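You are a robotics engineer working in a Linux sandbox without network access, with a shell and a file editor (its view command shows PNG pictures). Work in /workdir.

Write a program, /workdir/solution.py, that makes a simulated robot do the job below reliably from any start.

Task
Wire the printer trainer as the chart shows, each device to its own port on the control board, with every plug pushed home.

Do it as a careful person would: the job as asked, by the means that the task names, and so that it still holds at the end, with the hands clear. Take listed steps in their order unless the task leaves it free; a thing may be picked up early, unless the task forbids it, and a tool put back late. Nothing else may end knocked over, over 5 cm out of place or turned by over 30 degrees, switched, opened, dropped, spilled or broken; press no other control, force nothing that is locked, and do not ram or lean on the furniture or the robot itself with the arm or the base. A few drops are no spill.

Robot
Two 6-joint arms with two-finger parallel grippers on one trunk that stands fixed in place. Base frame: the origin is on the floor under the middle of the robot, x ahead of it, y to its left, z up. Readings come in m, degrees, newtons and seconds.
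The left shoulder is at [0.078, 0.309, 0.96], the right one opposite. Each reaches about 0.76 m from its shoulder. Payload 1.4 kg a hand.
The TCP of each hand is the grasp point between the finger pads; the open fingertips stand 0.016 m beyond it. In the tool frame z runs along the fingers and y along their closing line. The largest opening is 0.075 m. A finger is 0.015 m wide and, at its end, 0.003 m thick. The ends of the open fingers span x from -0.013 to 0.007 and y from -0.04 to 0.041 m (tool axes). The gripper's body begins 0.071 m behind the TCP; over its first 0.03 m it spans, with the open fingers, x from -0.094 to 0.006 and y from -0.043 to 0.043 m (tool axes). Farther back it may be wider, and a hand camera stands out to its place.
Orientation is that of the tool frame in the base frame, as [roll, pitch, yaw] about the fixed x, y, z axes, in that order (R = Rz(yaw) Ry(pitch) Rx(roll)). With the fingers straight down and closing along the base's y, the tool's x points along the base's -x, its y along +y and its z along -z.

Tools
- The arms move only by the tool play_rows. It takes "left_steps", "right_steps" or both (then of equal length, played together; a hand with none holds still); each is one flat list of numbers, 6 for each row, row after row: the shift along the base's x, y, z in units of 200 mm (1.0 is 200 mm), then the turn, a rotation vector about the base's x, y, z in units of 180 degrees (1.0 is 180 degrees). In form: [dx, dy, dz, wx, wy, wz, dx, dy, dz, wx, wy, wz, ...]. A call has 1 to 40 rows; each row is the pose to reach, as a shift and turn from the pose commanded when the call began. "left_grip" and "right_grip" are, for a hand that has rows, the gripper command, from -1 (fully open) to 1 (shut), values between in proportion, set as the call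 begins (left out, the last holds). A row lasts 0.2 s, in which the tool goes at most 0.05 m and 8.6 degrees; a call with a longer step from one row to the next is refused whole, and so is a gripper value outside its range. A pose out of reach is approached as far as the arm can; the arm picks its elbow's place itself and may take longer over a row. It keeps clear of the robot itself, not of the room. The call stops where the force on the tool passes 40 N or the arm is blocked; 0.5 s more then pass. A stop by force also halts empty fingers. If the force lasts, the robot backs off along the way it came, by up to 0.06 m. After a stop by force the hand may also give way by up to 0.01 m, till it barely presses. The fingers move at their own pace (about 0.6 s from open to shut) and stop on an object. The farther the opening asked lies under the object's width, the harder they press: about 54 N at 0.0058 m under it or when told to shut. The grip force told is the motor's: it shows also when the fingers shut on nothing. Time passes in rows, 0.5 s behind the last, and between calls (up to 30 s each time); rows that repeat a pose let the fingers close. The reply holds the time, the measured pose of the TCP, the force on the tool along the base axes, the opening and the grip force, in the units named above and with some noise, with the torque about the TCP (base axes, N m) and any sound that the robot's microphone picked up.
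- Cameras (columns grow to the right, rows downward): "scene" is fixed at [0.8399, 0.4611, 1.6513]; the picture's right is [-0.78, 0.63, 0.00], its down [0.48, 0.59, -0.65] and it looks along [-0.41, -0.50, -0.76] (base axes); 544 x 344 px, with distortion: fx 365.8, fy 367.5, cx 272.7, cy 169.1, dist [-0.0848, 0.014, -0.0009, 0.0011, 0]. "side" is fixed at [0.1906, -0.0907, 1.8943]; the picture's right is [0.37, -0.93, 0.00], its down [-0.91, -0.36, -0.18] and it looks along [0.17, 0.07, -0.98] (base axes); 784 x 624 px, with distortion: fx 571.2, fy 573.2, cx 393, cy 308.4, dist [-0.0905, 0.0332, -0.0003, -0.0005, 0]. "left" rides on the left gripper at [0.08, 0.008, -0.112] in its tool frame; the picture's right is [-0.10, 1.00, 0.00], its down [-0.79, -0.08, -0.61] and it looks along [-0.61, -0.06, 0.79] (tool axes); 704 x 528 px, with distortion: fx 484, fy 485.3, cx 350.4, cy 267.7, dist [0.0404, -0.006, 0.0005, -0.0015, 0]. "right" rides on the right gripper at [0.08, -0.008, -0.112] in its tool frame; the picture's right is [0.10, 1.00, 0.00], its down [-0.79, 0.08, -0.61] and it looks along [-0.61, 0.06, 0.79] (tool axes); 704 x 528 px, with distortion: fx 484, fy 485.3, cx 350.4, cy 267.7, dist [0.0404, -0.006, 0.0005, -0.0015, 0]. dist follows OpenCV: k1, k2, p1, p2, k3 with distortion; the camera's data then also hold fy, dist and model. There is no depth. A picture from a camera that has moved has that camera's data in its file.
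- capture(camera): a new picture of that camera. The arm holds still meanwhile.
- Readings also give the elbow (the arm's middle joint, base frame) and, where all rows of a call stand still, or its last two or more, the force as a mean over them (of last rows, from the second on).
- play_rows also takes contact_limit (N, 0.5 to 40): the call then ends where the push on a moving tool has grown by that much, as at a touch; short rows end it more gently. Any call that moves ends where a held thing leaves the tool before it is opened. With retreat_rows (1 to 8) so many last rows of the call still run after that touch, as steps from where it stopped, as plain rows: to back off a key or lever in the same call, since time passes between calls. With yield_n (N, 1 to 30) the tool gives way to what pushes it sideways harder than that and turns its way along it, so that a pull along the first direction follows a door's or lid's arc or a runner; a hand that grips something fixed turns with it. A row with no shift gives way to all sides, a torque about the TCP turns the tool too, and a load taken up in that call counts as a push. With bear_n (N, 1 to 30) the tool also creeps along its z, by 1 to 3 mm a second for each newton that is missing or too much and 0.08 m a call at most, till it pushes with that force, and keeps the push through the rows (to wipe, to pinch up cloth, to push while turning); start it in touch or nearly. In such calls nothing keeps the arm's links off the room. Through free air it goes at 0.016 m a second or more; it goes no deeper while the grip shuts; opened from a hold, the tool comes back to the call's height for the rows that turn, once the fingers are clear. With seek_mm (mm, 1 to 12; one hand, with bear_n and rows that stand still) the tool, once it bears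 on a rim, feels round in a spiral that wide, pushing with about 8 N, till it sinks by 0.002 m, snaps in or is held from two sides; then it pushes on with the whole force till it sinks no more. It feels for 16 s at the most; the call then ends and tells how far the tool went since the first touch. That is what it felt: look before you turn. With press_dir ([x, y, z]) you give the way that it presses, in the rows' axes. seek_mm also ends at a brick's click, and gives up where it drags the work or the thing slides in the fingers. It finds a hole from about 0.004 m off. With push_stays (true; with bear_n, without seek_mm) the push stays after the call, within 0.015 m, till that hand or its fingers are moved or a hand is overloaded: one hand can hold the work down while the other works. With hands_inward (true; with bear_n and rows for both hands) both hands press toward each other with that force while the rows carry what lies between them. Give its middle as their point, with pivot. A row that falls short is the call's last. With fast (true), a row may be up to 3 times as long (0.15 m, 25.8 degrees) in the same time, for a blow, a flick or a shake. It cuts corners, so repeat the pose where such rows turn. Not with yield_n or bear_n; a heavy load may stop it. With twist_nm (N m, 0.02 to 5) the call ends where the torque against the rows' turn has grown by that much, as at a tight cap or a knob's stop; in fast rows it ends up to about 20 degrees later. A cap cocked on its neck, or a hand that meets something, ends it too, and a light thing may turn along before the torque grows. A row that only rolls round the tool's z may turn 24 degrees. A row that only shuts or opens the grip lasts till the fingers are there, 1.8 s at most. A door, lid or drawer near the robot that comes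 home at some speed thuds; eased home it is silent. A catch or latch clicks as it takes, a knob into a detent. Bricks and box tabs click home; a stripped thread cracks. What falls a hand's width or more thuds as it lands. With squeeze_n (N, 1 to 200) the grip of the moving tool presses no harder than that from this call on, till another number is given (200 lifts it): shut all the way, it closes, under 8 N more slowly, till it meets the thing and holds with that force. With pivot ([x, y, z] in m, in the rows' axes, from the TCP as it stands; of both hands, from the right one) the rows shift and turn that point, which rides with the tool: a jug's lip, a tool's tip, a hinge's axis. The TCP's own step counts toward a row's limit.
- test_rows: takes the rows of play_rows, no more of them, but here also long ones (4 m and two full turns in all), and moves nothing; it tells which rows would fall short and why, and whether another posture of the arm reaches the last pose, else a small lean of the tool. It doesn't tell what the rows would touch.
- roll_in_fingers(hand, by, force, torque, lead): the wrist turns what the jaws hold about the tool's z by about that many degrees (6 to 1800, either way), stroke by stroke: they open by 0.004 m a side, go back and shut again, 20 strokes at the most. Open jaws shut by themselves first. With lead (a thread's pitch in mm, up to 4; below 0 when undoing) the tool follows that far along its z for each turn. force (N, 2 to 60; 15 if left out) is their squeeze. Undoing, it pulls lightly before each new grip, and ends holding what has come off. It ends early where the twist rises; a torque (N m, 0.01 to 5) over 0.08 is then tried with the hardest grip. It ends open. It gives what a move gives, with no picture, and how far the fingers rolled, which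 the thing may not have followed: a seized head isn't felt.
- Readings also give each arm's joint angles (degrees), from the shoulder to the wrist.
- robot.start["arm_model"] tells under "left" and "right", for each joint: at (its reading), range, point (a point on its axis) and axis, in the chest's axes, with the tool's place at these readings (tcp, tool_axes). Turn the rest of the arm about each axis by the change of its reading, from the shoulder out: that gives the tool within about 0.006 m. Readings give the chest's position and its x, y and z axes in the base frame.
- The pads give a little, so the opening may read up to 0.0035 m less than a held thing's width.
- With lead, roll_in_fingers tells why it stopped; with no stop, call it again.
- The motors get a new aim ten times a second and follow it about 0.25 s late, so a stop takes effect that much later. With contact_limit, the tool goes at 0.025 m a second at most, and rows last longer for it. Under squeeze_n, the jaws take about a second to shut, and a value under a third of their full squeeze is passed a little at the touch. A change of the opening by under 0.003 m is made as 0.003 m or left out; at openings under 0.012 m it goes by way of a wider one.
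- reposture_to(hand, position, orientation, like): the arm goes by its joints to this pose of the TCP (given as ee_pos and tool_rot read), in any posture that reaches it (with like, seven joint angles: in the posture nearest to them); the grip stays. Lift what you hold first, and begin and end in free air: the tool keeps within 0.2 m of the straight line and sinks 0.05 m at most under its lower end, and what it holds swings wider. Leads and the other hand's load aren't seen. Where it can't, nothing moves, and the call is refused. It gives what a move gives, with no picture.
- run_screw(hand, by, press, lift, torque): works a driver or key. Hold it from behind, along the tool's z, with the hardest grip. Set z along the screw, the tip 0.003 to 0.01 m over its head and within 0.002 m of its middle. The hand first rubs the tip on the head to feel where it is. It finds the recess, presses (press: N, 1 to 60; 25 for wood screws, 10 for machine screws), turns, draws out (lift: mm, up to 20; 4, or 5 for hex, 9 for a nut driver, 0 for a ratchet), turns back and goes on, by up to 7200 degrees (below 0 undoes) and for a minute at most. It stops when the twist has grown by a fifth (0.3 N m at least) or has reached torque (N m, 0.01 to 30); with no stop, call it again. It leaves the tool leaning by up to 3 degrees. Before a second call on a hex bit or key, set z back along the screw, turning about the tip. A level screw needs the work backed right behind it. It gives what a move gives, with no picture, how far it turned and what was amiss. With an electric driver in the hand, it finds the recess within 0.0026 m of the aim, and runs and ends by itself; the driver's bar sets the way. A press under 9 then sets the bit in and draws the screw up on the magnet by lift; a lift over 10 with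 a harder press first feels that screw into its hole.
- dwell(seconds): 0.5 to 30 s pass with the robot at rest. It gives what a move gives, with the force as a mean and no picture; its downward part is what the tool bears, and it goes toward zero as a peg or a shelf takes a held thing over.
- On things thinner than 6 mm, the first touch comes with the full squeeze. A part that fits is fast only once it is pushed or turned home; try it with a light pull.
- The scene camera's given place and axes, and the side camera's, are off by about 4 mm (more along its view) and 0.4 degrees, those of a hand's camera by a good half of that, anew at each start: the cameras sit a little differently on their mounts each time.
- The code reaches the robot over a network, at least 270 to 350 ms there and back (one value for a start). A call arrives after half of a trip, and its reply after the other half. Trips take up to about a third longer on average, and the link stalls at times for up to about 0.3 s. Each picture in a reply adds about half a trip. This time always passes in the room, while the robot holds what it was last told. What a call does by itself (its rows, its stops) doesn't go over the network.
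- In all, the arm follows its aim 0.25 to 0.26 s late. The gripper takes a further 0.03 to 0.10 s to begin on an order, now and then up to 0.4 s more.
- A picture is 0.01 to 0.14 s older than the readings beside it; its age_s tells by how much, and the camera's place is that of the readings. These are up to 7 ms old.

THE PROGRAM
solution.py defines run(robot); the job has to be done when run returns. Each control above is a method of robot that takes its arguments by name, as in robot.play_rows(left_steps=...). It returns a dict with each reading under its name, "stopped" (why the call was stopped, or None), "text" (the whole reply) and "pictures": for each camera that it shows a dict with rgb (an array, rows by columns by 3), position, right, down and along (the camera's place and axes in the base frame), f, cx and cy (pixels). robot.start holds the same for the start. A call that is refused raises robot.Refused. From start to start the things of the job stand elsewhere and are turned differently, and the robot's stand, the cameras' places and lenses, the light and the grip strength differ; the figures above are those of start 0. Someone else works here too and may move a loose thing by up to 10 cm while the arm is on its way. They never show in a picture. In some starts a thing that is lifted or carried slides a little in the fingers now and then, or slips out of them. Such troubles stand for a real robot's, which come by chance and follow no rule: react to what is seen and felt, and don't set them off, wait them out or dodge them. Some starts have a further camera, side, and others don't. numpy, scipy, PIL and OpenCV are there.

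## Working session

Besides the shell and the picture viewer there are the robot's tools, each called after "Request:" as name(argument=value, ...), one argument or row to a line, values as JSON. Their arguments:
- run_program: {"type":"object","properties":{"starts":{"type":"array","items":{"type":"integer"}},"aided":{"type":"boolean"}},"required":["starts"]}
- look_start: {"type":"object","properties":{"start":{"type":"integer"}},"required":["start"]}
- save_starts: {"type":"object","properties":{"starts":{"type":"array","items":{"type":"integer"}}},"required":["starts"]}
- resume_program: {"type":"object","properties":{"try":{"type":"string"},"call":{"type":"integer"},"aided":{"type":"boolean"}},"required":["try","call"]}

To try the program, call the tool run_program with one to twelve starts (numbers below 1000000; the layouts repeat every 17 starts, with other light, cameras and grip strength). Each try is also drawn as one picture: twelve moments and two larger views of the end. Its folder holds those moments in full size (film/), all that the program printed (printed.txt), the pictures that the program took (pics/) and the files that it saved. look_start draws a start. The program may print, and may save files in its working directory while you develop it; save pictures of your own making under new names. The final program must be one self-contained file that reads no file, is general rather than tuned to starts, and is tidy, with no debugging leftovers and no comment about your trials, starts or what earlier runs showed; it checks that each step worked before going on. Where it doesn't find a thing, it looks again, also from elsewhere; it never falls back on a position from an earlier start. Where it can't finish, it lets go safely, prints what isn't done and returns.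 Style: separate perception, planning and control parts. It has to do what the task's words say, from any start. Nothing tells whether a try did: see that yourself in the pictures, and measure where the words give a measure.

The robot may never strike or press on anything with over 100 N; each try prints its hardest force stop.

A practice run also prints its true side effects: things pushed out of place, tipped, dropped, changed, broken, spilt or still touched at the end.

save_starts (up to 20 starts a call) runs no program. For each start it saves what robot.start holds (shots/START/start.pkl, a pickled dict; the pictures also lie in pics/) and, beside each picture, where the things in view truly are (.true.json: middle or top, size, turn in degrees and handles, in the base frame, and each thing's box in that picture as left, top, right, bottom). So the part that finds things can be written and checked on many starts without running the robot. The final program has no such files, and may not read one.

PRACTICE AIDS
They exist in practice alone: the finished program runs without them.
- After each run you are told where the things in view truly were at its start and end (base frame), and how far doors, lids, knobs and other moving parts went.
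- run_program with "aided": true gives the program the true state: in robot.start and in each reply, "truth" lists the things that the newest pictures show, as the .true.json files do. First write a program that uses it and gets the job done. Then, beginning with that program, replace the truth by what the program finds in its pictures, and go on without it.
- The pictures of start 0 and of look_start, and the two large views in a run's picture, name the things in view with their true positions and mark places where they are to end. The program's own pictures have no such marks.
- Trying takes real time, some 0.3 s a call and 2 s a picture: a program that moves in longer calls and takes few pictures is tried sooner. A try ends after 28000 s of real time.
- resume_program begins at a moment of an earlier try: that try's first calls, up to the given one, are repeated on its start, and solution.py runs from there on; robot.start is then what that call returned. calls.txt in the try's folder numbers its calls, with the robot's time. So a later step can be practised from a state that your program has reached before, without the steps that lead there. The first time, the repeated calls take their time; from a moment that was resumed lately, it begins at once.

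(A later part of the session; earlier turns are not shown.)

View /workdir/pics/m1.png

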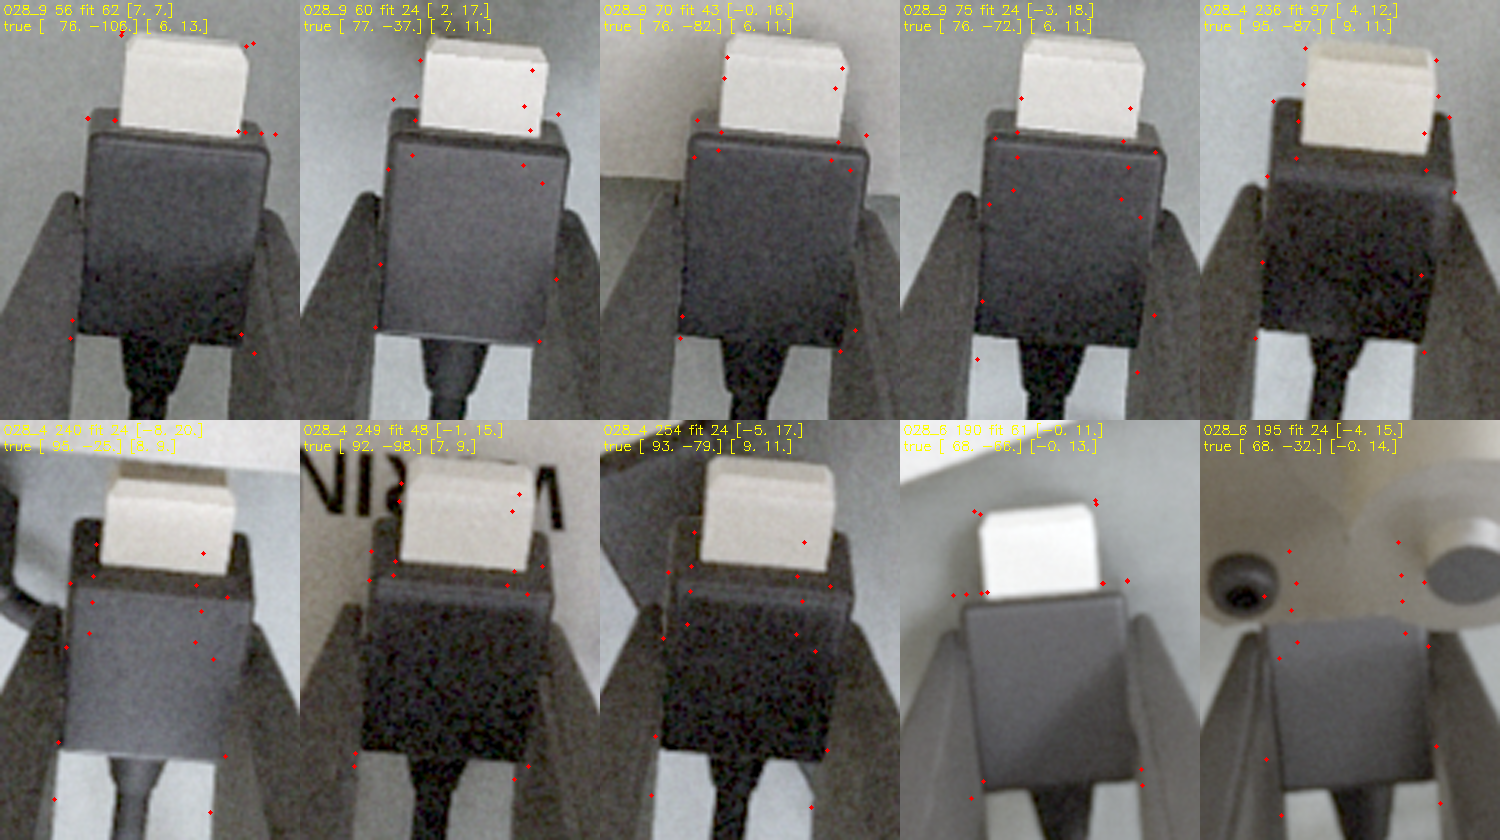

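```bash
cd /workdir; wc -l src/*.py; cat src/a_models.py
```

```text
   407 src/a_models.py
   252 src/b_views.py
   399 src/c_plugs.py
    84 src/d_cables.py
   437 src/e_planning.py
   227 src/f_control.py
   526 src/g_task.py
  2332 total
"""Wires the printer trainer: every lead joins a device to its own port, as the chart shows.

Each plug is picked up as it lies, tipped in the fingers against an edge of the trainer until it
points along them, and pushed into its socket until it snaps.

Parts: models, perception, planning, control, task.  Lengths are in m, angles in rad.  Unless said
otherwise, poses are in the trainer's frame: origin on the table under the middle of its plate, x away
from the robot, y to the left, z up.
"""
import copy
import itertools
from contextlib import suppress
from dataclasses import dataclass, replace

import cv2
import numpy as np
from numpy.linalg import inv, norm
from scipy.spatial.distance import cdist
from scipy.spatial.transform import Rotation

MM, DEG = 1e-3, np.pi / 180
UP = np.array([0.0, 0.0, 1.0])


class Setback(Exception):
    """A step did not come off as planned."""


# ======================================================================================== MODELS
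# ---------------------------------------------------------------------------------------- geometry

def rotation(vector):
    """Rotation matrices of rotation vectors (..., 3)."""
    vector = np.asarray(vector, float)
    return Rotation.from_rotvec(vector.reshape(-1, 3)).as_matrix().reshape(vector.shape + (3,))


def about(axis, angle):
    """Rotation matrices about the axis 0, 1 or 2."""
    return rotation(np.asarray(angle, float)[..., None] * np.eye(3)[axis])


def pose(place=(0, 0, 0), turn=np.eye(3)):
    place, turn = np.asarray(place, float), np.asarray(turn, float)
    out = np.zeros(np.broadcast_shapes(place.shape[:-1], turn.shape[:-2]) + (4, 4))
    out[..., :3, :3], out[..., :3, 3], out[..., 3, 3] = turn, place, 1
    return out


def carry(frame, points):
    """Points (n, 3) of the frames (..., 4, 4) in the outer frame: (..., n, 3)."""
    return np.asarray(points) @ np.swapaxes(frame[..., :3, :3], -1, -2) + frame[..., None, :3, 3]


def shifted(frame, by):
    return pose(frame[..., :3, 3] + by, frame[..., :3, :3])


def nudged(frame, step):
    """The frame shifted by step[:3] and turned about its own origin by step[3:]."""
    return pose(frame[..., :3, 3] + step[..., :3], rotation(step[..., 3:]) @ frame[..., :3, :3])


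def offset(frame, start):
    """The step that nudges start to frame."""
    turn = frame[..., :3, :3] @ np.swapaxes(start[..., :3, :3], -1, -2)
    vector = Rotation.from_matrix(turn.reshape(-1, 3, 3)).as_rotvec().reshape(turn.shape[:-1])
    return np.concatenate([frame[..., :3, 3] - start[..., :3, 3], vector], -1)


def unit(vector):
    return vector / (norm(vector, axis=-1, keepdims=True) + 1e-12)


def squared_up(matrix):
    left, _, right = np.linalg.svd(matrix)
    return left @ right


def grid(*axes):
    """All combinations of the given values, one a row."""
    return np.stack(np.meshgrid(*axes, indexing='ij'), -1).reshape(-1, len(axes)).astype(float)


def corners(low, high):
    return grid(*zip(low, high))


def within(points, box, margin=0.0):
    """Whether points are over a box, at least the margin from its sides."""
    return ((points[..., :2] > box[0, :2] + margin) & (points[..., :2] < box[1, :2] - margin)).all(-1)


def level(direction):
    """Level unit vectors toward these directions."""
    return np.stack([np.cos(direction), np.sin(direction), 0 * direction], -1)


def bearing(vector):
    return np.arctan2(vector[..., 1], vector[..., 0])


def ramp(value, zero, one):
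    return np.clip((value - zero) / (one - zero), 0, 1)


# ---------------------------------------------------------------------------------------- trainer

TABLE_HEIGHT = 0.74
TABLE = np.array([[-220, -570, -30], [420, 570, 0]]) * MM
PLATE = np.array([[-135, -200, 0], [135, 200, 12]]) * MM
BOARD = np.array([[-125.1, -150, 12], [-35.05, 150, 22.1]]) * MM
PORTS = ['X', 'Y', 'Z', 'E', 'STOP', 'FAN', 'HEAT']
DEVICES = ['Z MOTOR', 'FAN', 'X MOTOR', 'EXTRUDER', 'HEATER', 'Y MOTOR', 'END STOP']
CHART = [('X', 'X MOTOR', 'black'), ('Y', 'Y MOTOR', 'black'), ('Z', 'Z MOTOR', 'black'),
         ('E', 'EXTRUDER', 'black'), ('STOP', 'END STOP', 'yellow'), ('FAN', 'FAN', 'blue'),
         ('HEAT', 'HEATER', 'red')]
WIDER = {'black': 4.05 * MM, 'yellow': 0, 'blue': 0, 'red': 0}  # four pins against two


@dataclass(eq=False)
class Socket:
    name: str
    colour: str
    mouth: np.ndarray
    filled: bool = False

    def hole(self):
        return np.array([4.25 * MM + WIDER[self.colour] / 2, 3.15 * MM])

    def shell(self):
        return np.array([8.85 * MM + WIDER[self.colour] / 2, 8.1 * MM])


def make_connections():
    """The (port, device socket) pair of each line of the chart."""
    return [(Socket('port ' + port, colour, np.array([-56.1, 120 - 40 * PORTS.index(port), 34.75]) * MM),
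             Socket(device, colour, np.array([22.95, 165 - 55 * DEVICES.index(device), 28.8]) * MM))
            for port, device, colour in CHART]


def fixtures(sockets):
    """The trainer's solid parts: (box, the colour of lead that it could be taken for)."""
    def part(near, far, y, half, top, colour=None):
        return np.array([[near, y - half, 12], [far, y + half, top]]) * MM, colour

    parts = [(PLATE, None), (BOARD, None)]
    for socket in sockets:
        (x, y, top), (long, short) = socket.mouth / MM, socket.shell() / MM
        parts.append(part(x - long, x + long, y, short, top))
        if socket.name.startswith('port'):
            parts.append(part(-108, -92, y, 8, 31 if socket.colour == 'black' else 25, 'black'))
        elif socket.colour == 'black':
            parts += [part(60, 102.5, y, 21, 47, 'black'), part(75, 87, y, 6, 62)]
        else:
            parts += {'blue': [part(61, 102, y, 20, 23, 'black')], 'red': [part(61, 90, y, 15, 34, 'black')],
                      'yellow': [part(61, 86, y, 16, 14, 'red'), part(71, 83, y, 12, 26, 'black')]}[socket.colour]
    return parts


# ---------------------------------------------------------------------------------------- leads
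# A plug's frame lies in the front face of its body: z along the nose, y along its width.

NOSE_LENGTH, BODY_LENGTH, BOOT_LENGTH, PLUG_THICKNESS = 8 * MM, 20 * MM, 7 * MM, 12 * MM
CABLE_LENGTH, CABLE_RADIUS = 0.33, 2 * MM
BOOT_BOX = np.array([[-3, -3, -27], [3, 3, -20]]) * MM
COLOURS = list(WIDER)


def plug_width(colour):
    return 13 * MM + WIDER[colour]


def body_box(colour):
    half = np.array([PLUG_THICKNESS, plug_width(colour)]) / 2
    return np.array([[*-half, -BODY_LENGTH], [*half, 0]])


def nose_box(colour):
    half = np.array([6 * MM, 8 * MM + WIDER[colour]]) / 2
    return np.array([[*-half, 0], [*half, NOSE_LENGTH]])


def plug_turn(direction, dip=0.0, roll=0.0):
    """Axes of a plug whose nose points toward the direction, and down by the dip."""
    return about(2, direction) @ about(1, np.pi / 2 + np.asarray(dip)) @ about(2, np.pi + np.asarray(roll))


def plug_middle(frame):
    return frame[..., :3, 3] - frame[..., :3, 2] * BODY_LENGTH / 2


def plug_tail(frame):
    return frame[..., :3, 3] - frame[..., :3, 2] * (BODY_LENGTH + BOOT_LENGTH)


def seated(socket, heading=np.pi / 2):
    """Pose of a plug that is home; it fits at headings of plus and minus a right angle."""
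    return pose(socket.mouth, hand_turn(heading, 0.0))


# ---------------------------------------------------------------------------------------- chart
# The chart is a tent card.  Its frame lies in the middle of its lower edge: y to the left, z up the face.

CHART_SIZE, CHART_SLOPE = np.array([420, 300]) * MM, 60 * DEG
CHART_BARS, CHART_BAR_ENDS = {'red': 30 * MM, 'blue': 63 * MM, 'yellow': 96 * MM}, np.array([-65, 117]) * MM
BEHIND_TRAINER = np.array([[170, -330, 0], [450, 300, 270]]) * MM  # kept out of until the chart is found


def chart_frame(place):
    """Frames for places (..., 3): x, y and yaw."""
    return pose(place * [1, 1, 0], about(2, place[..., 2]) @ about(1, np.pi / 2 - CHART_SLOPE))


def chart_slices(frame, count=20):
    """Level slices through the tent, each given by its corners."""
    half, length = CHART_SIZE[0] / 2 + 8 * MM, CHART_SIZE[1]
    back = unit(frame[:3, 2] * [1, 1, 0]) * length * np.cos(CHART_SLOPE)
    steps = np.linspace(0, length, count + 1)
    faces = [carry(frame, grid([0], [-half, half], steps[i:i + 2])) for i in range(count)]
    return [np.r_[face, face + back] for face in faces]


# ---------------------------------------------------------------------------------------- scene

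@dataclass(eq=False)
class Plug:
    """A loose plug as last seen."""
    colour: str
    frame: np.ndarray
    quality: float = 0.0

    def middle(self):
        return plug_middle(self.frame)

    def solid(self):
        return carry(self.frame, np.r_[corners(*body_box(self.colour)), corners(*nose_box(self.colour))])


@dataclass
class Hold:
    """A plug in the fingers: the middle of its body in the tool frame, and its angle from the fingers.

    The angle is positive with the nose toward the camera's side.
    """
    colour: str
    middle: np.ndarray
    angle: float
    sideways: bool = False  # held by its wide faces
    gauged: bool = False  # its distance from the camera is known well

    def middles(self, steps):
        return SWIVEL + about(1, steps[..., 3]) @ (self.middle - SWIVEL) + steps[..., :3]

    def frame(self, steps=np.zeros(4)):
        """The plug's pose in the tool frame, after it has slid by steps[:3] and swivelled by steps[3]."""
        turn = about(1, self.angle + steps[..., 3]) @ about(2, self.sideways * np.pi / 2)
        return pose(self.middles(steps), turn) @ pose([0, 0, BODY_LENGTH / 2])

    def moved(self, step):
        return Hold(self.colour, self.middles(step), self.angle + step[3], self.sideways)

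    def turned(self, angle):
        return self.moved(np.array([0, 0, 0, angle - self.angle]))

    def tip(self):
        return carry(self.frame(), [[0, 0, NOSE_LENGTH]])[0]

    def width(self):
        return PLUG_THICKNESS if self.sideways else plug_width(self.colour)


class Scene:
    """What is known of the table."""

    def __init__(self):
        self.connections = make_connections()
        self.sockets = [socket for pair in self.connections for socket in pair]
        self.chart = None
        self.loose = []

    def solids(self):
        """What stands on the trainer: (corners, the colour of lead that it could be taken for)."""
        solids = [(corners(*box), colour) for box, colour in fixtures(self.sockets)]
        for socket in self.sockets:
            if socket.filled:
                solids += [(carry(seated(socket), corners(*body_box(socket.colour))), socket.colour),
                           (carry(seated(socket), corners(*BOOT_BOX)), 'black')]
        return solids

    def relief(self, plugs=()):
        chart = [corners(*BEHIND_TRAINER)] if self.chart is None else chart_slices(self.chart)
        return Relief([solid for solid, _ in self.solids()] + chart + [plug.solid() for plug in plugs])


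class Relief:
    """Heights over the table, as a map."""
    STEP, LOW, SHAPE = 2 * MM, np.array([-0.5, -0.8]), (500, 800)

    def __init__(self, solids):
        self.map = np.zeros(self.SHAPE, np.float32)
        for solid in sorted(solids, key=lambda points: points[:, 2].max()):
            cells = np.round((solid[:, :2] - self.LOW) / self.STEP).astype(np.int32)
            cv2.fillConvexPoly(self.map, cv2.convexHull(np.ascontiguousarray(cells[:, ::-1])), float(solid[:, 2].max()))
        self.widened = {0: self.map}

    def clearance(self, points, margin=0):
        """How far points are above whatever lies within the margin around them."""
        cells = round(margin / self.STEP)
        if cells not in self.widened:
            self.widened[cells] = cv2.dilate(self.map, cv2.getStructuringElement(cv2.MORPH_ELLIPSE, (2 * cells + 1,) * 2))
        index = np.clip((points[..., :2] - self.LOW) / self.STEP + 0.5, 0, np.array(self.SHAPE) - 1).astype(int)
        return points[..., 2] - self.widened[cells][index[..., 0], index[..., 1]]


# ---------------------------------------------------------------------------------------- robot

JOINTS = [0, 1, 3, 4, 5, 6]
FINGERS_DOWN = np.diag([-1.0, 1.0, -1.0])
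# Sections of a finger: tool z, its thickness there, and the tool x of its sloping edge.
FINGER = np.array([[16, 3, -9], [0, 5.5, -22], [-14, 9, -35], [-48, 23, -70], [-71, 25, -94]]) * MM
FINGER_EDGE = 6 * MM
PINCH = np.array([-2, 0, 9]) * MM  # middle of the finger pads' ends
SWIVEL = np.array([-8, 0, 7]) * MM  # a lightly held plug turns about this point


def hand_turn(heading, lean, roll=0.0):
    """Tool axes with the camera looking toward the heading; a positive lean raises the camera's side."""
    return about(2, heading) @ about(0, roll) @ FINGERS_DOWN @ about(1, lean)


def finger_sections(gap, side):
    """Corners (sections, 4, 3) of one finger in the tool frame."""
    return np.array([[[x, side * (gap / 2 + y), z] for x in (FINGER_EDGE, back) for y in (0, thick)]
                     for z, thick, back in FINGER])


class Kinematics:
    """Closed-form kinematics of one arm in the base frame, for arrays of postures (..., 6)."""

    def __init__(self, start, hand):
        model = start['arm_model'][hand]
        points, axes = np.array(model['point'])[JOINTS], np.array(model['axis'])[JOINTS]
        tool_axes = np.array(model['tool_axes'])
        across = unit(np.cross(points[3] - points[2], points[1] - points[2]))
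        # The two arms count some joints the opposite way; postures here count alike for both.
        self.signs = np.sign((axes * [UP, across, across, across, np.cross(across, tool_axes[2]),
                                      tool_axes[2]]).sum(1))
        at = self.posture(model['at'])
        self.limits = np.sort([self.posture(ends) for ends in np.array(model['range']).T], 0)
        chest = pose(start['chest position'], squared_up(np.array(start['chest axes']).T))
        self.base = chest @ pose(points[0])
        wrist = points[4] + axes[4] * ((points[5] - points[4]) @ axes[4])
        flat = (np.array([*points[1:4], wrist]) - points[0]) @ about(2, at[0])
        flat = flat[:, 0] + 1j * flat[:, 2]
        self.shoulder = flat[0]
        self.links = np.diff(flat) * np.exp(1j * np.cumsum(at[1:4]))
        self.tool = tool_axes @ (model['tcp'] - wrist)

    def posture(self, readings):
        middle = np.array([0, 0, 0, 0, np.pi / 2, 0])
        return middle + self.signs * (np.radians(readings)[JOINTS] - middle)

    def readings(self, q):
        middle = np.array([0, 0, 0, 0, np.pi / 2, 0])
        return np.insert(np.degrees(middle + self.signs * (q - middle)), 2, 0)

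    def skeleton(self, q):
        """Shoulder, elbow, end of the forearm and wrist: (..., 4, 3)."""
        steps = self.links * np.exp(-1j * np.cumsum(q[..., 1:4], -1))
        flat = self.shoulder + np.concatenate([0 * steps[..., :1], np.cumsum(steps, -1)], -1)
        points = np.stack([flat.real * np.cos(q[..., :1]), flat.real * np.sin(q[..., :1]), flat.imag], -1)
        return points @ self.base[:3, :3].T + self.base[:3, 3]

    def forward(self, q):
        turn = (self.base[:3, :3] @ about(2, q[..., 0]) @ about(1, q[..., 1:4].sum(-1) - np.pi)
                @ about(0, np.pi / 2 - q[..., 4]) @ about(2, -q[..., 5]) @ FINGERS_DOWN)
        return pose(self.skeleton(q)[..., 3, :] + turn @ self.tool, turn)

    def inverse(self, tool):
        """Postures for tool poses; NaN where the arm is too short.  Joint limits are not looked at."""
        tool = inv(self.base) @ tool
        wrist = tool[..., :3, 3] - tool[..., :3, :3] @ self.tool
        swing = np.arctan2(wrist[..., 1], wrist[..., 0])
        m = about(2, -swing) @ tool[..., :3, :3] @ FINGERS_DOWN
        pitch = np.pi + np.arctan2(m[..., 0, 2], m[..., 2, 2])
        span = (norm(wrist[..., :2], axis=-1) + 1j * wrist[..., 2] - self.shoulder
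                - self.links[2] * np.exp(-1j * pitch))
        upper, fore = self.links[:2]
        cosine = (abs(span) ** 2 - abs(upper) ** 2 - abs(fore) ** 2) / (2 * abs(upper * fore))
        elbow = np.arccos(np.where(abs(cosine) < 1, cosine, np.nan)) + np.angle(fore / upper)
        shoulder = np.angle(upper + fore * np.exp(-1j * elbow)) - np.angle(span)
        return np.stack([swing, shoulder, elbow, pitch - shoulder - elbow,
                         np.pi / 2 + np.arcsin(np.clip(m[..., 1, 2], -1, 1)),
                         -np.arctan2(m[..., 1, 0], m[..., 1, 1])], -1)

    def jacobian(self, q, point=(0, 0, 0)):
        """Motion (..., 6, joints) of a point of the tool frame."""
        frames = self.forward(q[..., None, :] + np.eye(7, 6, -1) * 1e-6) @ pose(point)
        return np.swapaxes(offset(frames[..., 1:, :, :], frames[..., :1, :, :]), -1, -2) / 1e-6

    def weight_torque(self, q):
        postures = q[..., None, :] + np.eye(7, 6, -1) * 1e-6
        heights = self.skeleton(postures)[..., 2]
        hand = (self.forward(postures) @ [-0.044, 0, -0.11, 1])[..., 2]
        energy = 9.81 * ((heights[..., 1:] + heights[..., :-1]) / 2 @ [1.47, 0.98, 0.47] + hand)
        return (energy[..., :1] - energy[..., 1:]) / 1e-6
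```

```bash
cd /workdir; cat src/e_planning.py
```

```text
# ====================================================================================== PLANNING
# ---------------------------------------------------------------------------------------- free room

PARTITION = -0.56  # the hands keep left of this y
HAND_BULK = np.r_[grid(np.linspace(-94, 6, 6), np.linspace(-43, 43, 5), [-71]), grid([-94, 6], [-43, 0, 43], [-101]),
                  grid([64, 96], [-22, 0, 22], [-96, -128]), grid([-100, -44, 12], [-55, 0, 55], [-140, -210])] * MM
FINGERTIPS, FINGER_SHANKS = np.array([16, 9, 2]) * MM, np.array([-6, -14, -26, -40, -55]) * MM
LOOKING_GAP = 13 * MM  # hides little of a picture and cannot pinch a cable


def finger_points(gap, heights, count):
    """Points on both faces of both fingers, at these values of the tool's z."""
    thick, back = (np.interp(-heights, -FINGER[:, 0], FINGER[:, k]) for k in (1, 2))
    return np.concatenate([np.c_[FINGER_EDGE + part * (back - FINGER_EDGE), side * (gap / 2 + face * thick), heights]
                           for part, side, face in grid(np.linspace(0, 1, count), [-1, 1], [0, 1])])


class Room:
    """Where one arm can go."""

    def __init__(self, calibration, relief):
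        self.calibration, self.relief = calibration, relief

    def clearance(self, tools, gap):
        """How far the hand could sink from these poses."""
        bulk = carry(tools, HAND_BULK)
        heights = [self.relief.clearance(carry(tools, finger_points(gap, FINGERTIPS, 4)), 2 * MM).min(-1),
                   self.relief.clearance(carry(tools, finger_points(gap, FINGER_SHANKS, 6)), 4 * MM).min(-1) - 2 * MM,
                   self.relief.clearance(bulk, 12 * MM).min(-1) - 10 * MM]
        return np.where(bulk[..., 1].min(-1) > PARTITION, np.min(heights, 0), -1)

    def arm_clear(self, q):
        joints = carry(inv(self.calibration.place()), self.calibration.kinematics.skeleton(q)[..., 1:, :])
        return ((joints[..., 1] > PARTITION + 0.04) & (self.relief.clearance(joints, 0.05) > 0.05)).all(-1)

    def strain(self, tools):
        """Cost of tool poses: it grows toward the joints' limits, and is infinite out of reach."""
        q = self.calibration.posture(tools)
        reached, q = ~np.isnan(q[..., 0]), np.nan_to_num(q)
        low, high = self.calibration.kinematics.limits
        spare = np.minimum(np.minimum(q - low, high - q).min(-1), (q[..., 2] - 20 * DEG) / 2)
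        return np.where(reached & self.arm_clear(q), 1.5 * ramp(spare, 16 * DEG, 3 * DEG) ** 2, np.inf)

    def hidden(self, tools, points):
        """Whether something stands between the hand's camera and each point."""
        ways = unit((tools @ self.calibration.mount())[:, :3, 3] - points)
        line = points[:, None] + ways[:, None] * np.arange(24, 80, 5)[:, None] * MM
        return self.relief.clearance(line, 4 * MM).min(1) < 0


# ---------------------------------------------------------------------------------------- paths

def bent(kinematics, q, places):
    """Postures near q with the pinch at these places; the tool tilts only where a joint has no more travel."""
    low, high = kinematics.limits + [[2 * DEG], [-2 * DEG]]
    low[2] = 20 * DEG
    goal, weights = pose(places, kinematics.forward(q)[:, :3, :3]), np.repeat([1, 0.04], 3)
    for _ in range(12):
        miss = offset(goal, kinematics.forward(q) @ pose(PINCH)) * weights
        slope, free = kinematics.jacobian(q, PINCH) * weights[:, None], np.ones(q.shape, bool)
        for _ in range(2):
            moving = np.swapaxes(slope, 1, 2) * free[..., None]
            step = np.linalg.solve(moving @ np.swapaxes(moving, 1, 2) + 1e-5 * np.eye(6), moving @ miss[..., None])[..., 0]
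            free &= ~((q <= low) & (step < 0) | (q >= high) & (step > 0))
        q = np.clip(q + step / np.maximum(abs(step).max(1, keepdims=True) / 0.25, 1), low, high)
    return q


def plan_path(room, start, goal, height, gap):
    """Postures that lead straight up to a height, across, and straight down to the goal."""
    kinematics, trainer = room.calibration.kinematics, room.calibration.place()
    ends = (kinematics.forward(np.array([start, goal])) @ pose(PINCH))[:, :3, 3]
    middle = carry(inv(trainer), ends).mean(0)
    options = []
    for extra, detour in ((0, 0), (0, 0.08), (0.04, 0.04), (0.04, 0.16), (0.1, 0.1), (0.1, 0.24)):
        tops = np.maximum(ends, [-9, -9, TABLE_HEIGHT + height + extra])
        places, progress = [], []
        for end, top, part in zip(ends, tops, (0, 1)):
            count = int(np.ceil((top - end)[2] / 0.022))
            places.append(np.linspace(end, top, count + 1)[1:])
            progress.append(np.full(count, part))
        count = 1 + int(max(norm(tops[1] - tops[0]) / 0.036, abs(goal - start).max() / 0.11))
        parts = np.arange(1, count + 1) / count
        aside = trainer[:3, :3] @ unit(([-0.3, 0, 0] - middle) * [1, 1, 0]) * detour
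        across = tops[0] + np.outer(parts, tops[1] - tops[0]) + np.outer(np.sin(parts * np.pi), aside)
        places = np.r_[places[0], across, places[1][-2::-1]]
        progress = np.r_[progress[0], parts, progress[1][1:]]
        path = bent(kinematics, start + np.outer(progress, goal - start), places)
        crossing = path[(progress > 0) & (progress < 1)]
        free = (room.clearance(room.calibration.tool(crossing), gap) * room.arm_clear(crossing)).min() if count > 1 else 1
        options.append((free, path))
        if free > 0.03:
            break
    free, path = max(options, key=lambda option: option[0])
    if free <= 0:
        raise Setback('there is no clear way for the hand')
    return np.r_[path[abs(path - goal).max(1) > 0.3 * DEG], [goal]]


# ---------------------------------------------------------------------------------------- views

VIEWPOINTS = grid(np.arange(-0.2, 0.21, 0.05), np.arange(-0.45, 0.46, 0.05), [0.14, 0.19],
                  np.arange(-120, 121, 30) * DEG, np.array([-35, -12, 8, 28]) * DEG)


def plan_view(room, blank, spots, earlier, posture, facing=UP):
    """The posture whose picture tells most of the spots that the earlier ones have not; also its worth.

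    blank is a view of this arm's camera, with the fingers masked; the spots are best seen from where they are facing.
    """
    tools = pose(VIEWPOINTS[:, :3], hand_turn(*VIEWPOINTS[:, 3:].T))
    tools = tools[norm(VIEWPOINTS[:, :2] - np.median(spots[:, :2], 0), axis=1) < 0.4]
    tools = tools[room.strain(tools) < 1]
    tools = tools[room.clearance(tools, LOOKING_GAP) > 0.045]
    if not len(tools):
        return None, 0.0
    cameras = tools @ room.calibration.mount()
    middle = cv2.erode(packed(blank.clear), np.ones((41, 41), np.uint8))
    toward = cameras[:, None, :3, 3] - spots
    ways = unit(toward)
    worth = sample(middle, blank.pixels(carry(inv(cameras), spots))) * (0.25 / norm(toward, axis=-1)) ** 1.3
    worth *= ramp(ways @ facing, 0.2, 0.8)
    for reach in (15 * MM, 35 * MM):
        worth *= np.where(room.relief.clearance(spots + reach * ways) > 0, 1, 0.3)
    for sight in earlier:
        angle = np.arccos(np.clip((ways * unit(sight.eye - spots)).sum(-1), -1, 1))
        worth *= np.where(sight.shows(spots), 0.8 * ramp(angle, 3 * DEG, 45 * DEG), 1)
    landmarks = np.array([socket.mouth for pair in make_connections() for socket in pair] + list(corners(*PLATE)[1::2]))
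    shown = sample(middle, blank.pixels(carry(inv(cameras), landmarks))).sum(1)
    postures = room.calibration.posture(tools)
    worth = worth.mean(1) * (0.6 + 0.4 * ramp(shown, 0, 4)) * np.exp(-0.08 * abs(postures - posture).max(1))
    return postures[worth.argmax()], worth.max()


def draw_spots(places, weights, count=100):
    """Places drawn evenly by their weights."""
    total = np.cumsum(weights)
    return places[np.searchsorted(total, (np.arange(count) + 0.5) / count * total[-1])]


# ---------------------------------------------------------------------------------------- seats

SEATING_ANGLES, SEATING_RANGE = np.array([18, 24, 30]) * DEG, np.array([8, 36]) * DEG


def pinched(colour, angle, sideways):
    """A hold as it is aimed for."""
    return Hold(colour, PINCH + 4.5 * MM * about(1, angle)[:, 2], angle, sideways)


class Entry:
    """How a held plug goes into its seat corner first, which finds the hole from millimetres away."""

    def __init__(self, hold, seat):
        upright = shifted(seat @ inv(hold.frame()), NOSE_LENGTH * UP)
        ahead = unit(upright[:3, 0] * [1, 1, 0]) * (-1 if hold.angle > 5 * DEG else 1)
        aside = np.cross(UP, ahead)
        ways = np.array([ahead, aside * np.sign(aside @ [-1, -0.1, 0])])
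        halves = abs(ways @ seat[:3, :3]) @ nose_box(hold.colour)[1]
        corner = pose(seat[:3, 3] + halves @ ways)
        tilts = np.outer(np.linspace(1, 0, 7), np.arcsin(0.9 * MM / halves) @ np.cross(UP, ways))
        self.tools = corner @ pose(turn=rotation(tilts)) @ inv(corner) @ upright  # as it is stood up on the corner
        self.corner = (inv(upright) @ corner)[:3, 3]  # in the tool frame
        self.way = ways.sum(0)  # from the hole's middle to that corner
        self.landing = shifted(self.tools[0], -np.minimum(halves + 0.3 * MM, 4.5 * MM) @ ways)


def plan_seat(room, hold, sockets, start, shunned=()):
    """The best way to push a held plug into one of the sockets: (cost, socket, the plug's pose there)."""
    options = list(itertools.product(sockets, (np.pi / 2, -np.pi / 2)))
    seats = np.array([seated(*option) for option in options])
    tools = seats @ inv(hold.frame())
    landings = np.array([Entry(hold, seat).landing for seat in seats])
    costs = room.strain(tools) + room.strain(shifted(landings, 0.025 * UP)) + 12 * norm(seats[:, :3, 3] - start, axis=1)
    costs += np.where(np.minimum(*room.clearance(np.array([tools, landings]), hold.width())) > 0, 0, np.inf)
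    costs += 0.8 * room.hidden(landings, seats[:, :3, 3])
    costs += [0.7 * sum(np.allclose(seat, other) for other in shunned) for seat in seats]
    return costs.min(), options[costs.argmin()][0], seats[costs.argmin()]


def plan_sweep(room, hold, seat, count):
    """Two tool poses between which the held plug's nose brushes over a mouth; the way differs with the count."""
    upright = shifted(seat @ inv(hold.frame()), (NOSE_LENGTH + 1.5 * MM) * UP)
    ways = level(np.roll([0, 90, 180, 270, 45, 225, 135, 315], -count) * DEG)
    ends = shifted(np.broadcast_to(upright, (2, 8, 4, 4)), np.array([-ways, ways]) * 17 * MM)
    usable = (np.isfinite(room.strain(ends)) & (room.clearance(ends, hold.width()) > 0)).all(0)
    return ends[:, usable.argmax()] if usable.any() else None


def plan_tipping(room, hold, sockets, start):
    """To which angle a held plug had best be tipped: (cost of seating it then, socket, angle)."""
    plans = [plan_seat(room, hold.turned(angle), sockets, start) for angle in SEATING_ANGLES]
    costs = np.array([plan[0] for plan in plans]) + [0.3, 0, 0.5]
    best = costs.argmin()
    return costs[best] + np.minimum(costs - min(costs[best], 99), 1.5).mean(), plans[best][1], SEATING_ANGLES[best]


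# ---------------------------------------------------------------------------------------- pivots

TETHER = 0.235  # how far a plug may be taken from the socket that holds its lead's other end


def plug_outline(colour):
    """Points along the long edges of a plug's nose and the front of its body."""
    return np.concatenate([grid(*box.T[:2], heights * MM) for box, heights in
                           ((nose_box(colour), np.arange(0, 9)), (body_box(colour), np.arange(-10, 1)))])


@dataclass
class Wall:
    """A spot on an upright edge of the plate or the board; fields may hold many."""
    foot: np.ndarray
    normal: np.ndarray
    height: np.ndarray
    heading: np.ndarray  # of the hand that pushes a plug against it

    def __getitem__(self, index):
        return Wall(self.foot[index], self.normal[index], self.height[index], self.heading[index])

    def cornered(self, hold, angle, lean):
        """Tool poses with the held plug, swivelled to an angle, touching both this wall and the floor."""
        turn = hand_turn(self.heading, lean)
        frame = pose(turn=turn) @ hold.frame(np.multiply.outer(angle - hold.angle, [0, 0, 0, 1]))
        points = carry(frame, plug_outline(hold.colour))
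        place = -carry(frame, [[0, 0, NOSE_LENGTH]])[..., 0, :] * [1, 1, 0] - points[..., 2].min(-1)[..., None] * UP
        points = points + place[..., None, :]
        depth = np.where(points[..., 2] < self.height[..., None], (points * self.normal[..., None, :]).sum(-1), 9).min(-1)
        way = level(self.heading)
        return pose(self.foot + place - way * (depth / (way * self.normal).sum(-1))[..., None], turn)


def tipping_stages(hold, angle):
    """The plug's angle and the hand's lean (rows) as a plug is first stood up and the hand then raised over it."""
    last = 24 * DEG - angle
    first = min(-np.clip(hold.angle - 42 * DEG, 0, 35 * DEG), last)
    return np.array([[hold.angle, first], [min(28 * DEG - first, hold.angle), first], [angle, last]])


def make_walls():
    rows = []
    for box in (PLATE, BOARD):
        (near, right, floor), (far, left, top) = box
        xs, ys = np.arange(near + 15 * MM, far - 14 * MM, 15 * MM), np.arange(right + 15 * MM, left - 14 * MM, 15 * MM)
        rows += [grid(x, y, [floor], [way], [top - floor], np.array([-15, 0, 15]) * DEG)
                 for x, y, way in ((xs, [left], np.pi / 2), (xs, [right], -np.pi / 2), ([far], ys, 0))]
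    rows = np.vstack(rows)
    return Wall(rows[:, :3], level(rows[:, 3]), rows[:, 4], rows[:, 3] + rows[:, 5])


WALLS = make_walls()


def plan_pivot(room, hold, angle, start, socket, anchor, crowding, bias):
    """The best spot for tipping a held plug to an angle on its way to a socket: (cost, wall)."""
    ways = level(WALLS.heading)
    first, _, last = (WALLS.cornered(hold, *stage) for stage in tipping_stages(hold, angle))
    first, last = shifted(first, ways * 6 * MM + 2 * MM * UP), shifted(last, ways * -3 * MM + 1 * MM * UP)
    costs = room.strain(first) + room.strain(last) + bias(first) + 20 * (1 - (ways * WALLS.normal).sum(1))
    costs += 8 * norm(WALLS.foot - start, axis=1) + 2 * norm(WALLS.foot - socket.mouth, axis=1) + 0.5 * (WALLS.foot[:, 2] > 0)
    if anchor is not None:
        span = norm((WALLS.foot + ways * 25 * MM - anchor.mouth)[:, :2], axis=1)
        costs += np.where(span < TETHER + 0.02, 2 * ramp(span, TETHER - 0.04, TETHER + 0.02), np.inf)
    usable = np.flatnonzero(np.isfinite(costs))
    walls = WALLS[usable]
    run_up = walls.foot[:, None] + (grid(np.arange(8, 40, 6), [-8, 0, 8], [3]) * MM) @ np.swapaxes(about(2, walls.heading), 1, 2)
    tail = carry(first[usable] @ hold.frame(), corners(*body_box(hold.colour)))
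    free = np.min([room.clearance(first[usable], hold.width()), room.clearance(last[usable], hold.width()),
                   room.relief.clearance(run_up[:, 3:9]).min(1), room.relief.clearance(tail, 2 * MM).min(1) + 10 * MM], 0)
    costs[usable] += np.where(free > 1 * MM, ramp(free, 3 * MM, 1 * MM) + 3 * crowding(run_up).mean(1), np.inf)
    return costs.min(), WALLS[costs.argmin()]


# ---------------------------------------------------------------------------------------- grasps

RELAYING_COST = 6.0  # of having to lay a plug down elsewhere and take it anew


@dataclass
class Grasp:
    tool: np.ndarray
    hold: Hold
    opening: float
    cost: float
    by_cable: bool

    def above(self, height):
        """The tool's pose before it, drawn back as steeply as the fingers' plane allows."""
        return shifted(self.tool, height * unit(UP - self.tool[2, 1] * self.tool[:3, 1]))


class Outlook:
    """What it will cost one arm to get a plug into one of the sockets, by how it has taken hold of it."""
    ANGLES = np.array([15, 23, 31]) * DEG

    def __init__(self, room, plug, sockets, anchor):
        start = plug.middle()
        self.relaying = RELAYING_COST + 12 * min(norm(socket.mouth - start) for socket in sockets)
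        self.direct, self.pivoted = {}, {}
        for sideways in (False, True):
            seats = [plan_seat(room, pinched(plug.colour, angle, sideways), sockets, start) for angle in self.ANGLES]
            self.direct[sideways] = np.array([seat[0] for seat in seats]) + [0.8, 0.5, 0.8]
            hold = pinched(plug.colour, 75 * DEG, sideways)
            cost, socket, angle = plan_tipping(room, hold, sockets, start)
            more, _ = plan_pivot(room, hold, angle, start, socket, anchor, lambda points: 0 * points[..., 0], lambda tools: 0)
            self.pivoted[sideways] = cost + 0.3 + 0.7 * more

    def cost(self, angle, sideways):
        nearest = abs(angle[:, None] - self.ANGLES).argmin(1)
        direct = np.where(sideways, self.direct[True][nearest], self.direct[False][nearest])
        pivoted = np.where(sideways, self.pivoted[True], self.pivoted[False]) + 1.5 * ramp(angle, 75 * DEG, 100 * DEG)
        costs = np.select([angle < 12 * DEG, angle < 33 * DEG, angle < 100 * DEG], [np.inf, direct, pivoted], np.inf)
        return np.minimum(costs, self.relaying + ramp(abs(abs(angle) - 75 * DEG), 15 * DEG, 75 * DEG))


def hand_turns(frame):
    """Ways of holding the hand over a long thing with this pose; also their leans and rolls."""
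    flat = frame[:3, 2] if abs(frame[2, 2]) < 0.85 else frame[:3, 0]
    lattice = grid(bearing(flat) + np.arange(0, 360, 12) * DEG, np.arange(-35, 36, 10) * DEG, np.arange(-30, 31, 15) * DEG)
    return hand_turn(*lattice.T), lattice[:, 1], lattice[:, 2]


def brushing(tools, gap, course):
    """How much the hand, coming down to these poses, would push a plug's cable, above all near the plug."""
    points = (course[:, None] - np.arange(0, 0.05, 0.008)[:, None] * UP).reshape(-1, 3)
    x, y, z = np.moveaxis(carry(inv(tools), points), -1, 0)
    thick, back = (np.interp(-z, -FINGER[:, 0], FINGER[:, k]) for k in (1, 2))
    across = abs(y) - gap / 2
    inside = ((z < FINGER[0, 0]) & (x < FINGER_EDGE) & (x > back) & (across < thick + CABLE_RADIUS)
              & ((across > -CABLE_RADIUS) | (z < FINGER[-1, 0])))
    return inside.reshape(len(tools), len(course), -1).mean(2) @ np.exp(-np.arange(len(course)) * Trail.STEP / 0.1)


def plan_grasp(room, plug, course, outlook, crowding, bias, cable=None):
    """The best grasp of a plug by its body, or by the stretch of its cable with the given pose; else None.

    bias(tools) adds costs of the caller's own.
    """
    frame = plug.frame if cable is None else cable
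    turns, leans, rolls = hand_turns(frame)
    axes = np.swapaxes(turns, 1, 2) @ frame[:3, :3]
    skew, faces = np.arcsin(np.minimum(abs(axes[:, 1, 2]), 1)), abs(axes[:, 1, :2])
    angle, sideways = np.arctan2(axes[:, 0, 2], axes[:, 2, 2]), faces[:, 0] > faces[:, 1]
    # A plug that is twisted till the fingers meet it across its diagonal jams there.
    diagonal = np.arctan2(PLUG_THICKNESS, plug_width(plug.colour))
    twist = np.arctan2(faces.min(1), faces.max(1)) / np.where(sideways, np.pi / 2 - diagonal, diagonal) * (cable is None)
    if cable is None:
        middle, width, depth = plug.middle(), plug_width(plug.colour), 7.5 * MM
        tools = pose(middle, turns) @ pose(-PINCH - 4.5 * MM * about(1, angle)[..., 2])
        costs = outlook.cost(angle, sideways) + 0.5 * sideways
    else:
        width, depth = 2 * CABLE_RADIUS, 9 * MM
        tools = pose(cable[:3, 3], turns) @ pose([2 * MM, 0, -6 * MM])
        costs = outlook.relaying + 1.5 + 30 * norm(cable[:3, 3] - plug.middle()) + ramp(abs(abs(angle) - 80 * DEG), 0, 60 * DEG)
    costs = costs + (skew / (20 * DEG)) ** 2 + (twist / 0.5) ** 2 + abs(rolls) + 0.3 * abs(leans - 15 * DEG)
    usable = np.flatnonzero((skew < 27 * DEG) & (twist < 0.75))
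    costs[usable] += room.strain(tools[usable])
    usable = usable[np.isfinite(costs[usable])]
    grasps = []
    spans = abs(axes[usable, 1]) @ [PLUG_THICKNESS, width, BODY_LENGTH / 2] if cable is None else width
    for opening in width + np.array([24, 16, 9]) * MM if len(usable) else ():
        extra = 2 * ramp((opening - spans) / 2, 10 * MM, 1 * MM) ** 2
        lift = np.maximum(1 * MM - np.minimum(*(room.clearance(tools[usable], gap) for gap in (opening, width + 3 * MM))), 0)
        lifted = shifted(tools[usable], lift[:, None] * UP)
        swept = np.concatenate([finger_points(gap, FINGERTIPS, 3) for gap in np.linspace(opening, width + 6 * MM, 3)])
        total = (costs[usable] + extra + np.where(lift < depth, 1.5 * ramp(lift, depth - 4 * MM, depth), np.inf)
                 + room.strain(shifted(lifted, [0, 0, 0.035])) + 4 * crowding(carry(lifted, swept)).mean(1) + bias(lifted)
                 + 0.4 * brushing(lifted, opening, course))
        best, index = total.argmin(), usable[total.argmin()]
        hold = Hold(plug.colour, carry(inv(lifted[best]), [plug.middle()])[0] * [1, 0, 1], angle[index], bool(sideways[index]))
        grasps.append(Grasp(lifted[best], hold, opening, total[best], cable is not None))
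    return min((grasp for grasp in grasps if np.isfinite(grasp.cost)), key=lambda grasp: grasp.cost, default=None)


def cable_stretches(course):
    """Poses of stretches of a cable near its plug, with z toward the plug."""
    if len(course) < 18:
        return []
    ways = unit(course[:-2] - course[2:])
    return pose(course[1:-1], plug_turn(bearing(ways), np.arcsin(-ways[:, 2])))[[1, 3, 5, 8, 11, 15]]


# ---------------------------------------------------------------------------------------- places to set a plug down

def plan_touch(room, hold, tool, anchor, crowding, bias):
    """The tool's pose, turned as it is, with the held plug's nose on a bare flat spot nearby; also the spot's height."""
    tip = carry(tool, [hold.tip()])[0]
    spots = grid(np.arange(-0.2, 0.15, 0.008), np.arange(-0.32, 0.32, 0.008), [0])
    spots[:, 2] = -room.relief.clearance(spots)
    rings = spots[:, None] + np.concatenate([level(np.arange(8) * np.pi / 4) * radius for radius in (6 * MM, 14 * MM)])
    bare = (abs(room.relief.clearance(rings)).max(1) < 1 * MM) & (~within(spots, PLATE) | (spots[:, 0] < 0))
    if anchor is not None:
        bare &= norm((spots - anchor.mouth)[:, :2], axis=1) < TETHER + 0.03
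    spots, rings = spots[bare], rings[bare]
    tools = shifted(pose(spots - tip) @ tool, 1 * MM * UP)
    fingers = carry(tools, finger_points(hold.width(), FINGERTIPS, 4))[..., 2].min(1) - spots[:, 2]
    costs = room.strain(tools) + 12 * norm(spots - tip, axis=1) + 5 * crowding(rings + 2 * MM * UP).mean(1) + bias(tools)
    costs += np.where(room.clearance(tools, hold.width()) > fingers - 1 * MM, 0, np.inf)
    if not np.isfinite(costs).any():
        raise Setback('there is no bare spot to gauge the plug on')
    return tools[costs.argmin()], spots[costs.argmin(), 2]


def plan_rest(room, hold, start, takers, sockets, anchor, crowding, bias):
    """The tool's pose for laying a held plug where one of the takers (rooms) can grasp it well; else None."""
    spots = grid(np.arange(-0.172, 0.17, 0.02), np.arange(-0.38, 0.39, 0.02), [0])
    floors = -room.relief.clearance(spots)
    flat = (-room.relief.clearance(spots, 16 * MM) < floors + 1 * MM) & (floors < BOARD[1, 2] + 1 * MM)
    spots = spots + (floors + PLUG_THICKNESS / 2 + 1 * MM)[:, None] * UP
    costs = (6 * norm(spots - start, axis=1) + 6 * np.min([norm(spots - socket.mouth, axis=1) for socket in sockets], 0)
             + 4 * crowding(spots[:, None] + grid(*[np.arange(-24, 25, 8)] * 2, [-4]) * MM).mean(1)
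             + 2.5 * ramp(spots[:, 0], -0.12, -0.18) + 1.5 * ~within(spots, PLATE, 15 * MM) * within(spots, PLATE))
    if anchor is not None:
        flat &= norm((spots - anchor.mouth)[:, :2], axis=1) < TETHER + 0.03
    index, directions = grid(np.flatnonzero(flat), np.arange(0, 360, 20) * DEG).T
    spots, costs, ways = spots[index.astype(int)], costs[index.astype(int)], level(directions)
    if anchor is None:
        loop = spots[:, None] + grid([-0.1, -0.17], [-0.045, 0.045], [0]) @ np.swapaxes(about(2, directions), 1, 2)
        costs += (3 * ~within(loop, TABLE) + 0.8 * within(loop, PLATE) + 3 * (room.relief.clearance(loop, 0.02) < -0.07)).sum(1)
    else:
        costs += 1 - (ways * unit(spots - anchor.mouth)).sum(1)
    lean = np.clip(np.sign(hold.angle) * np.pi / 2 - hold.angle, -35 * DEG, 25 * DEG)
    tools = pose(spots, hand_turn(directions + np.pi * (hold.angle > 0), lean)) @ pose(-hold.middle)
    costs += room.strain(tools) + bias(tools)
    usable = np.argsort(costs)[:min(np.isfinite(costs).sum(), 3500)]
    if not len(usable):
        return None
    tools, spots, directions = tools[usable], spots[usable], directions[usable]
    solid = Plug(hold.colour, hold.frame()).solid()
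    lift = 1 * MM - np.minimum(room.clearance(tools, 28 * MM), room.relief.clearance(carry(tools, solid)).min(1))
    costs = costs[usable] + 150 * np.maximum(lift, 0)
    grasps = pose(spots + 2 * MM * UP, hand_turn(directions + np.pi + np.array([[-20], [0], [20]]) * DEG, 5 * DEG)) @ pose(-PINCH)
    if takers:
        costs += np.min([2 * np.minimum(taker.strain(grasps) + 9 * (taker.clearance(grasps, 32 * MM) < -2 * MM), 1.5).sum(0)
                         for taker in takers], 0)
    return shifted(tools[costs.argmin()], max(lift[costs.argmin()], 0) * UP)
```

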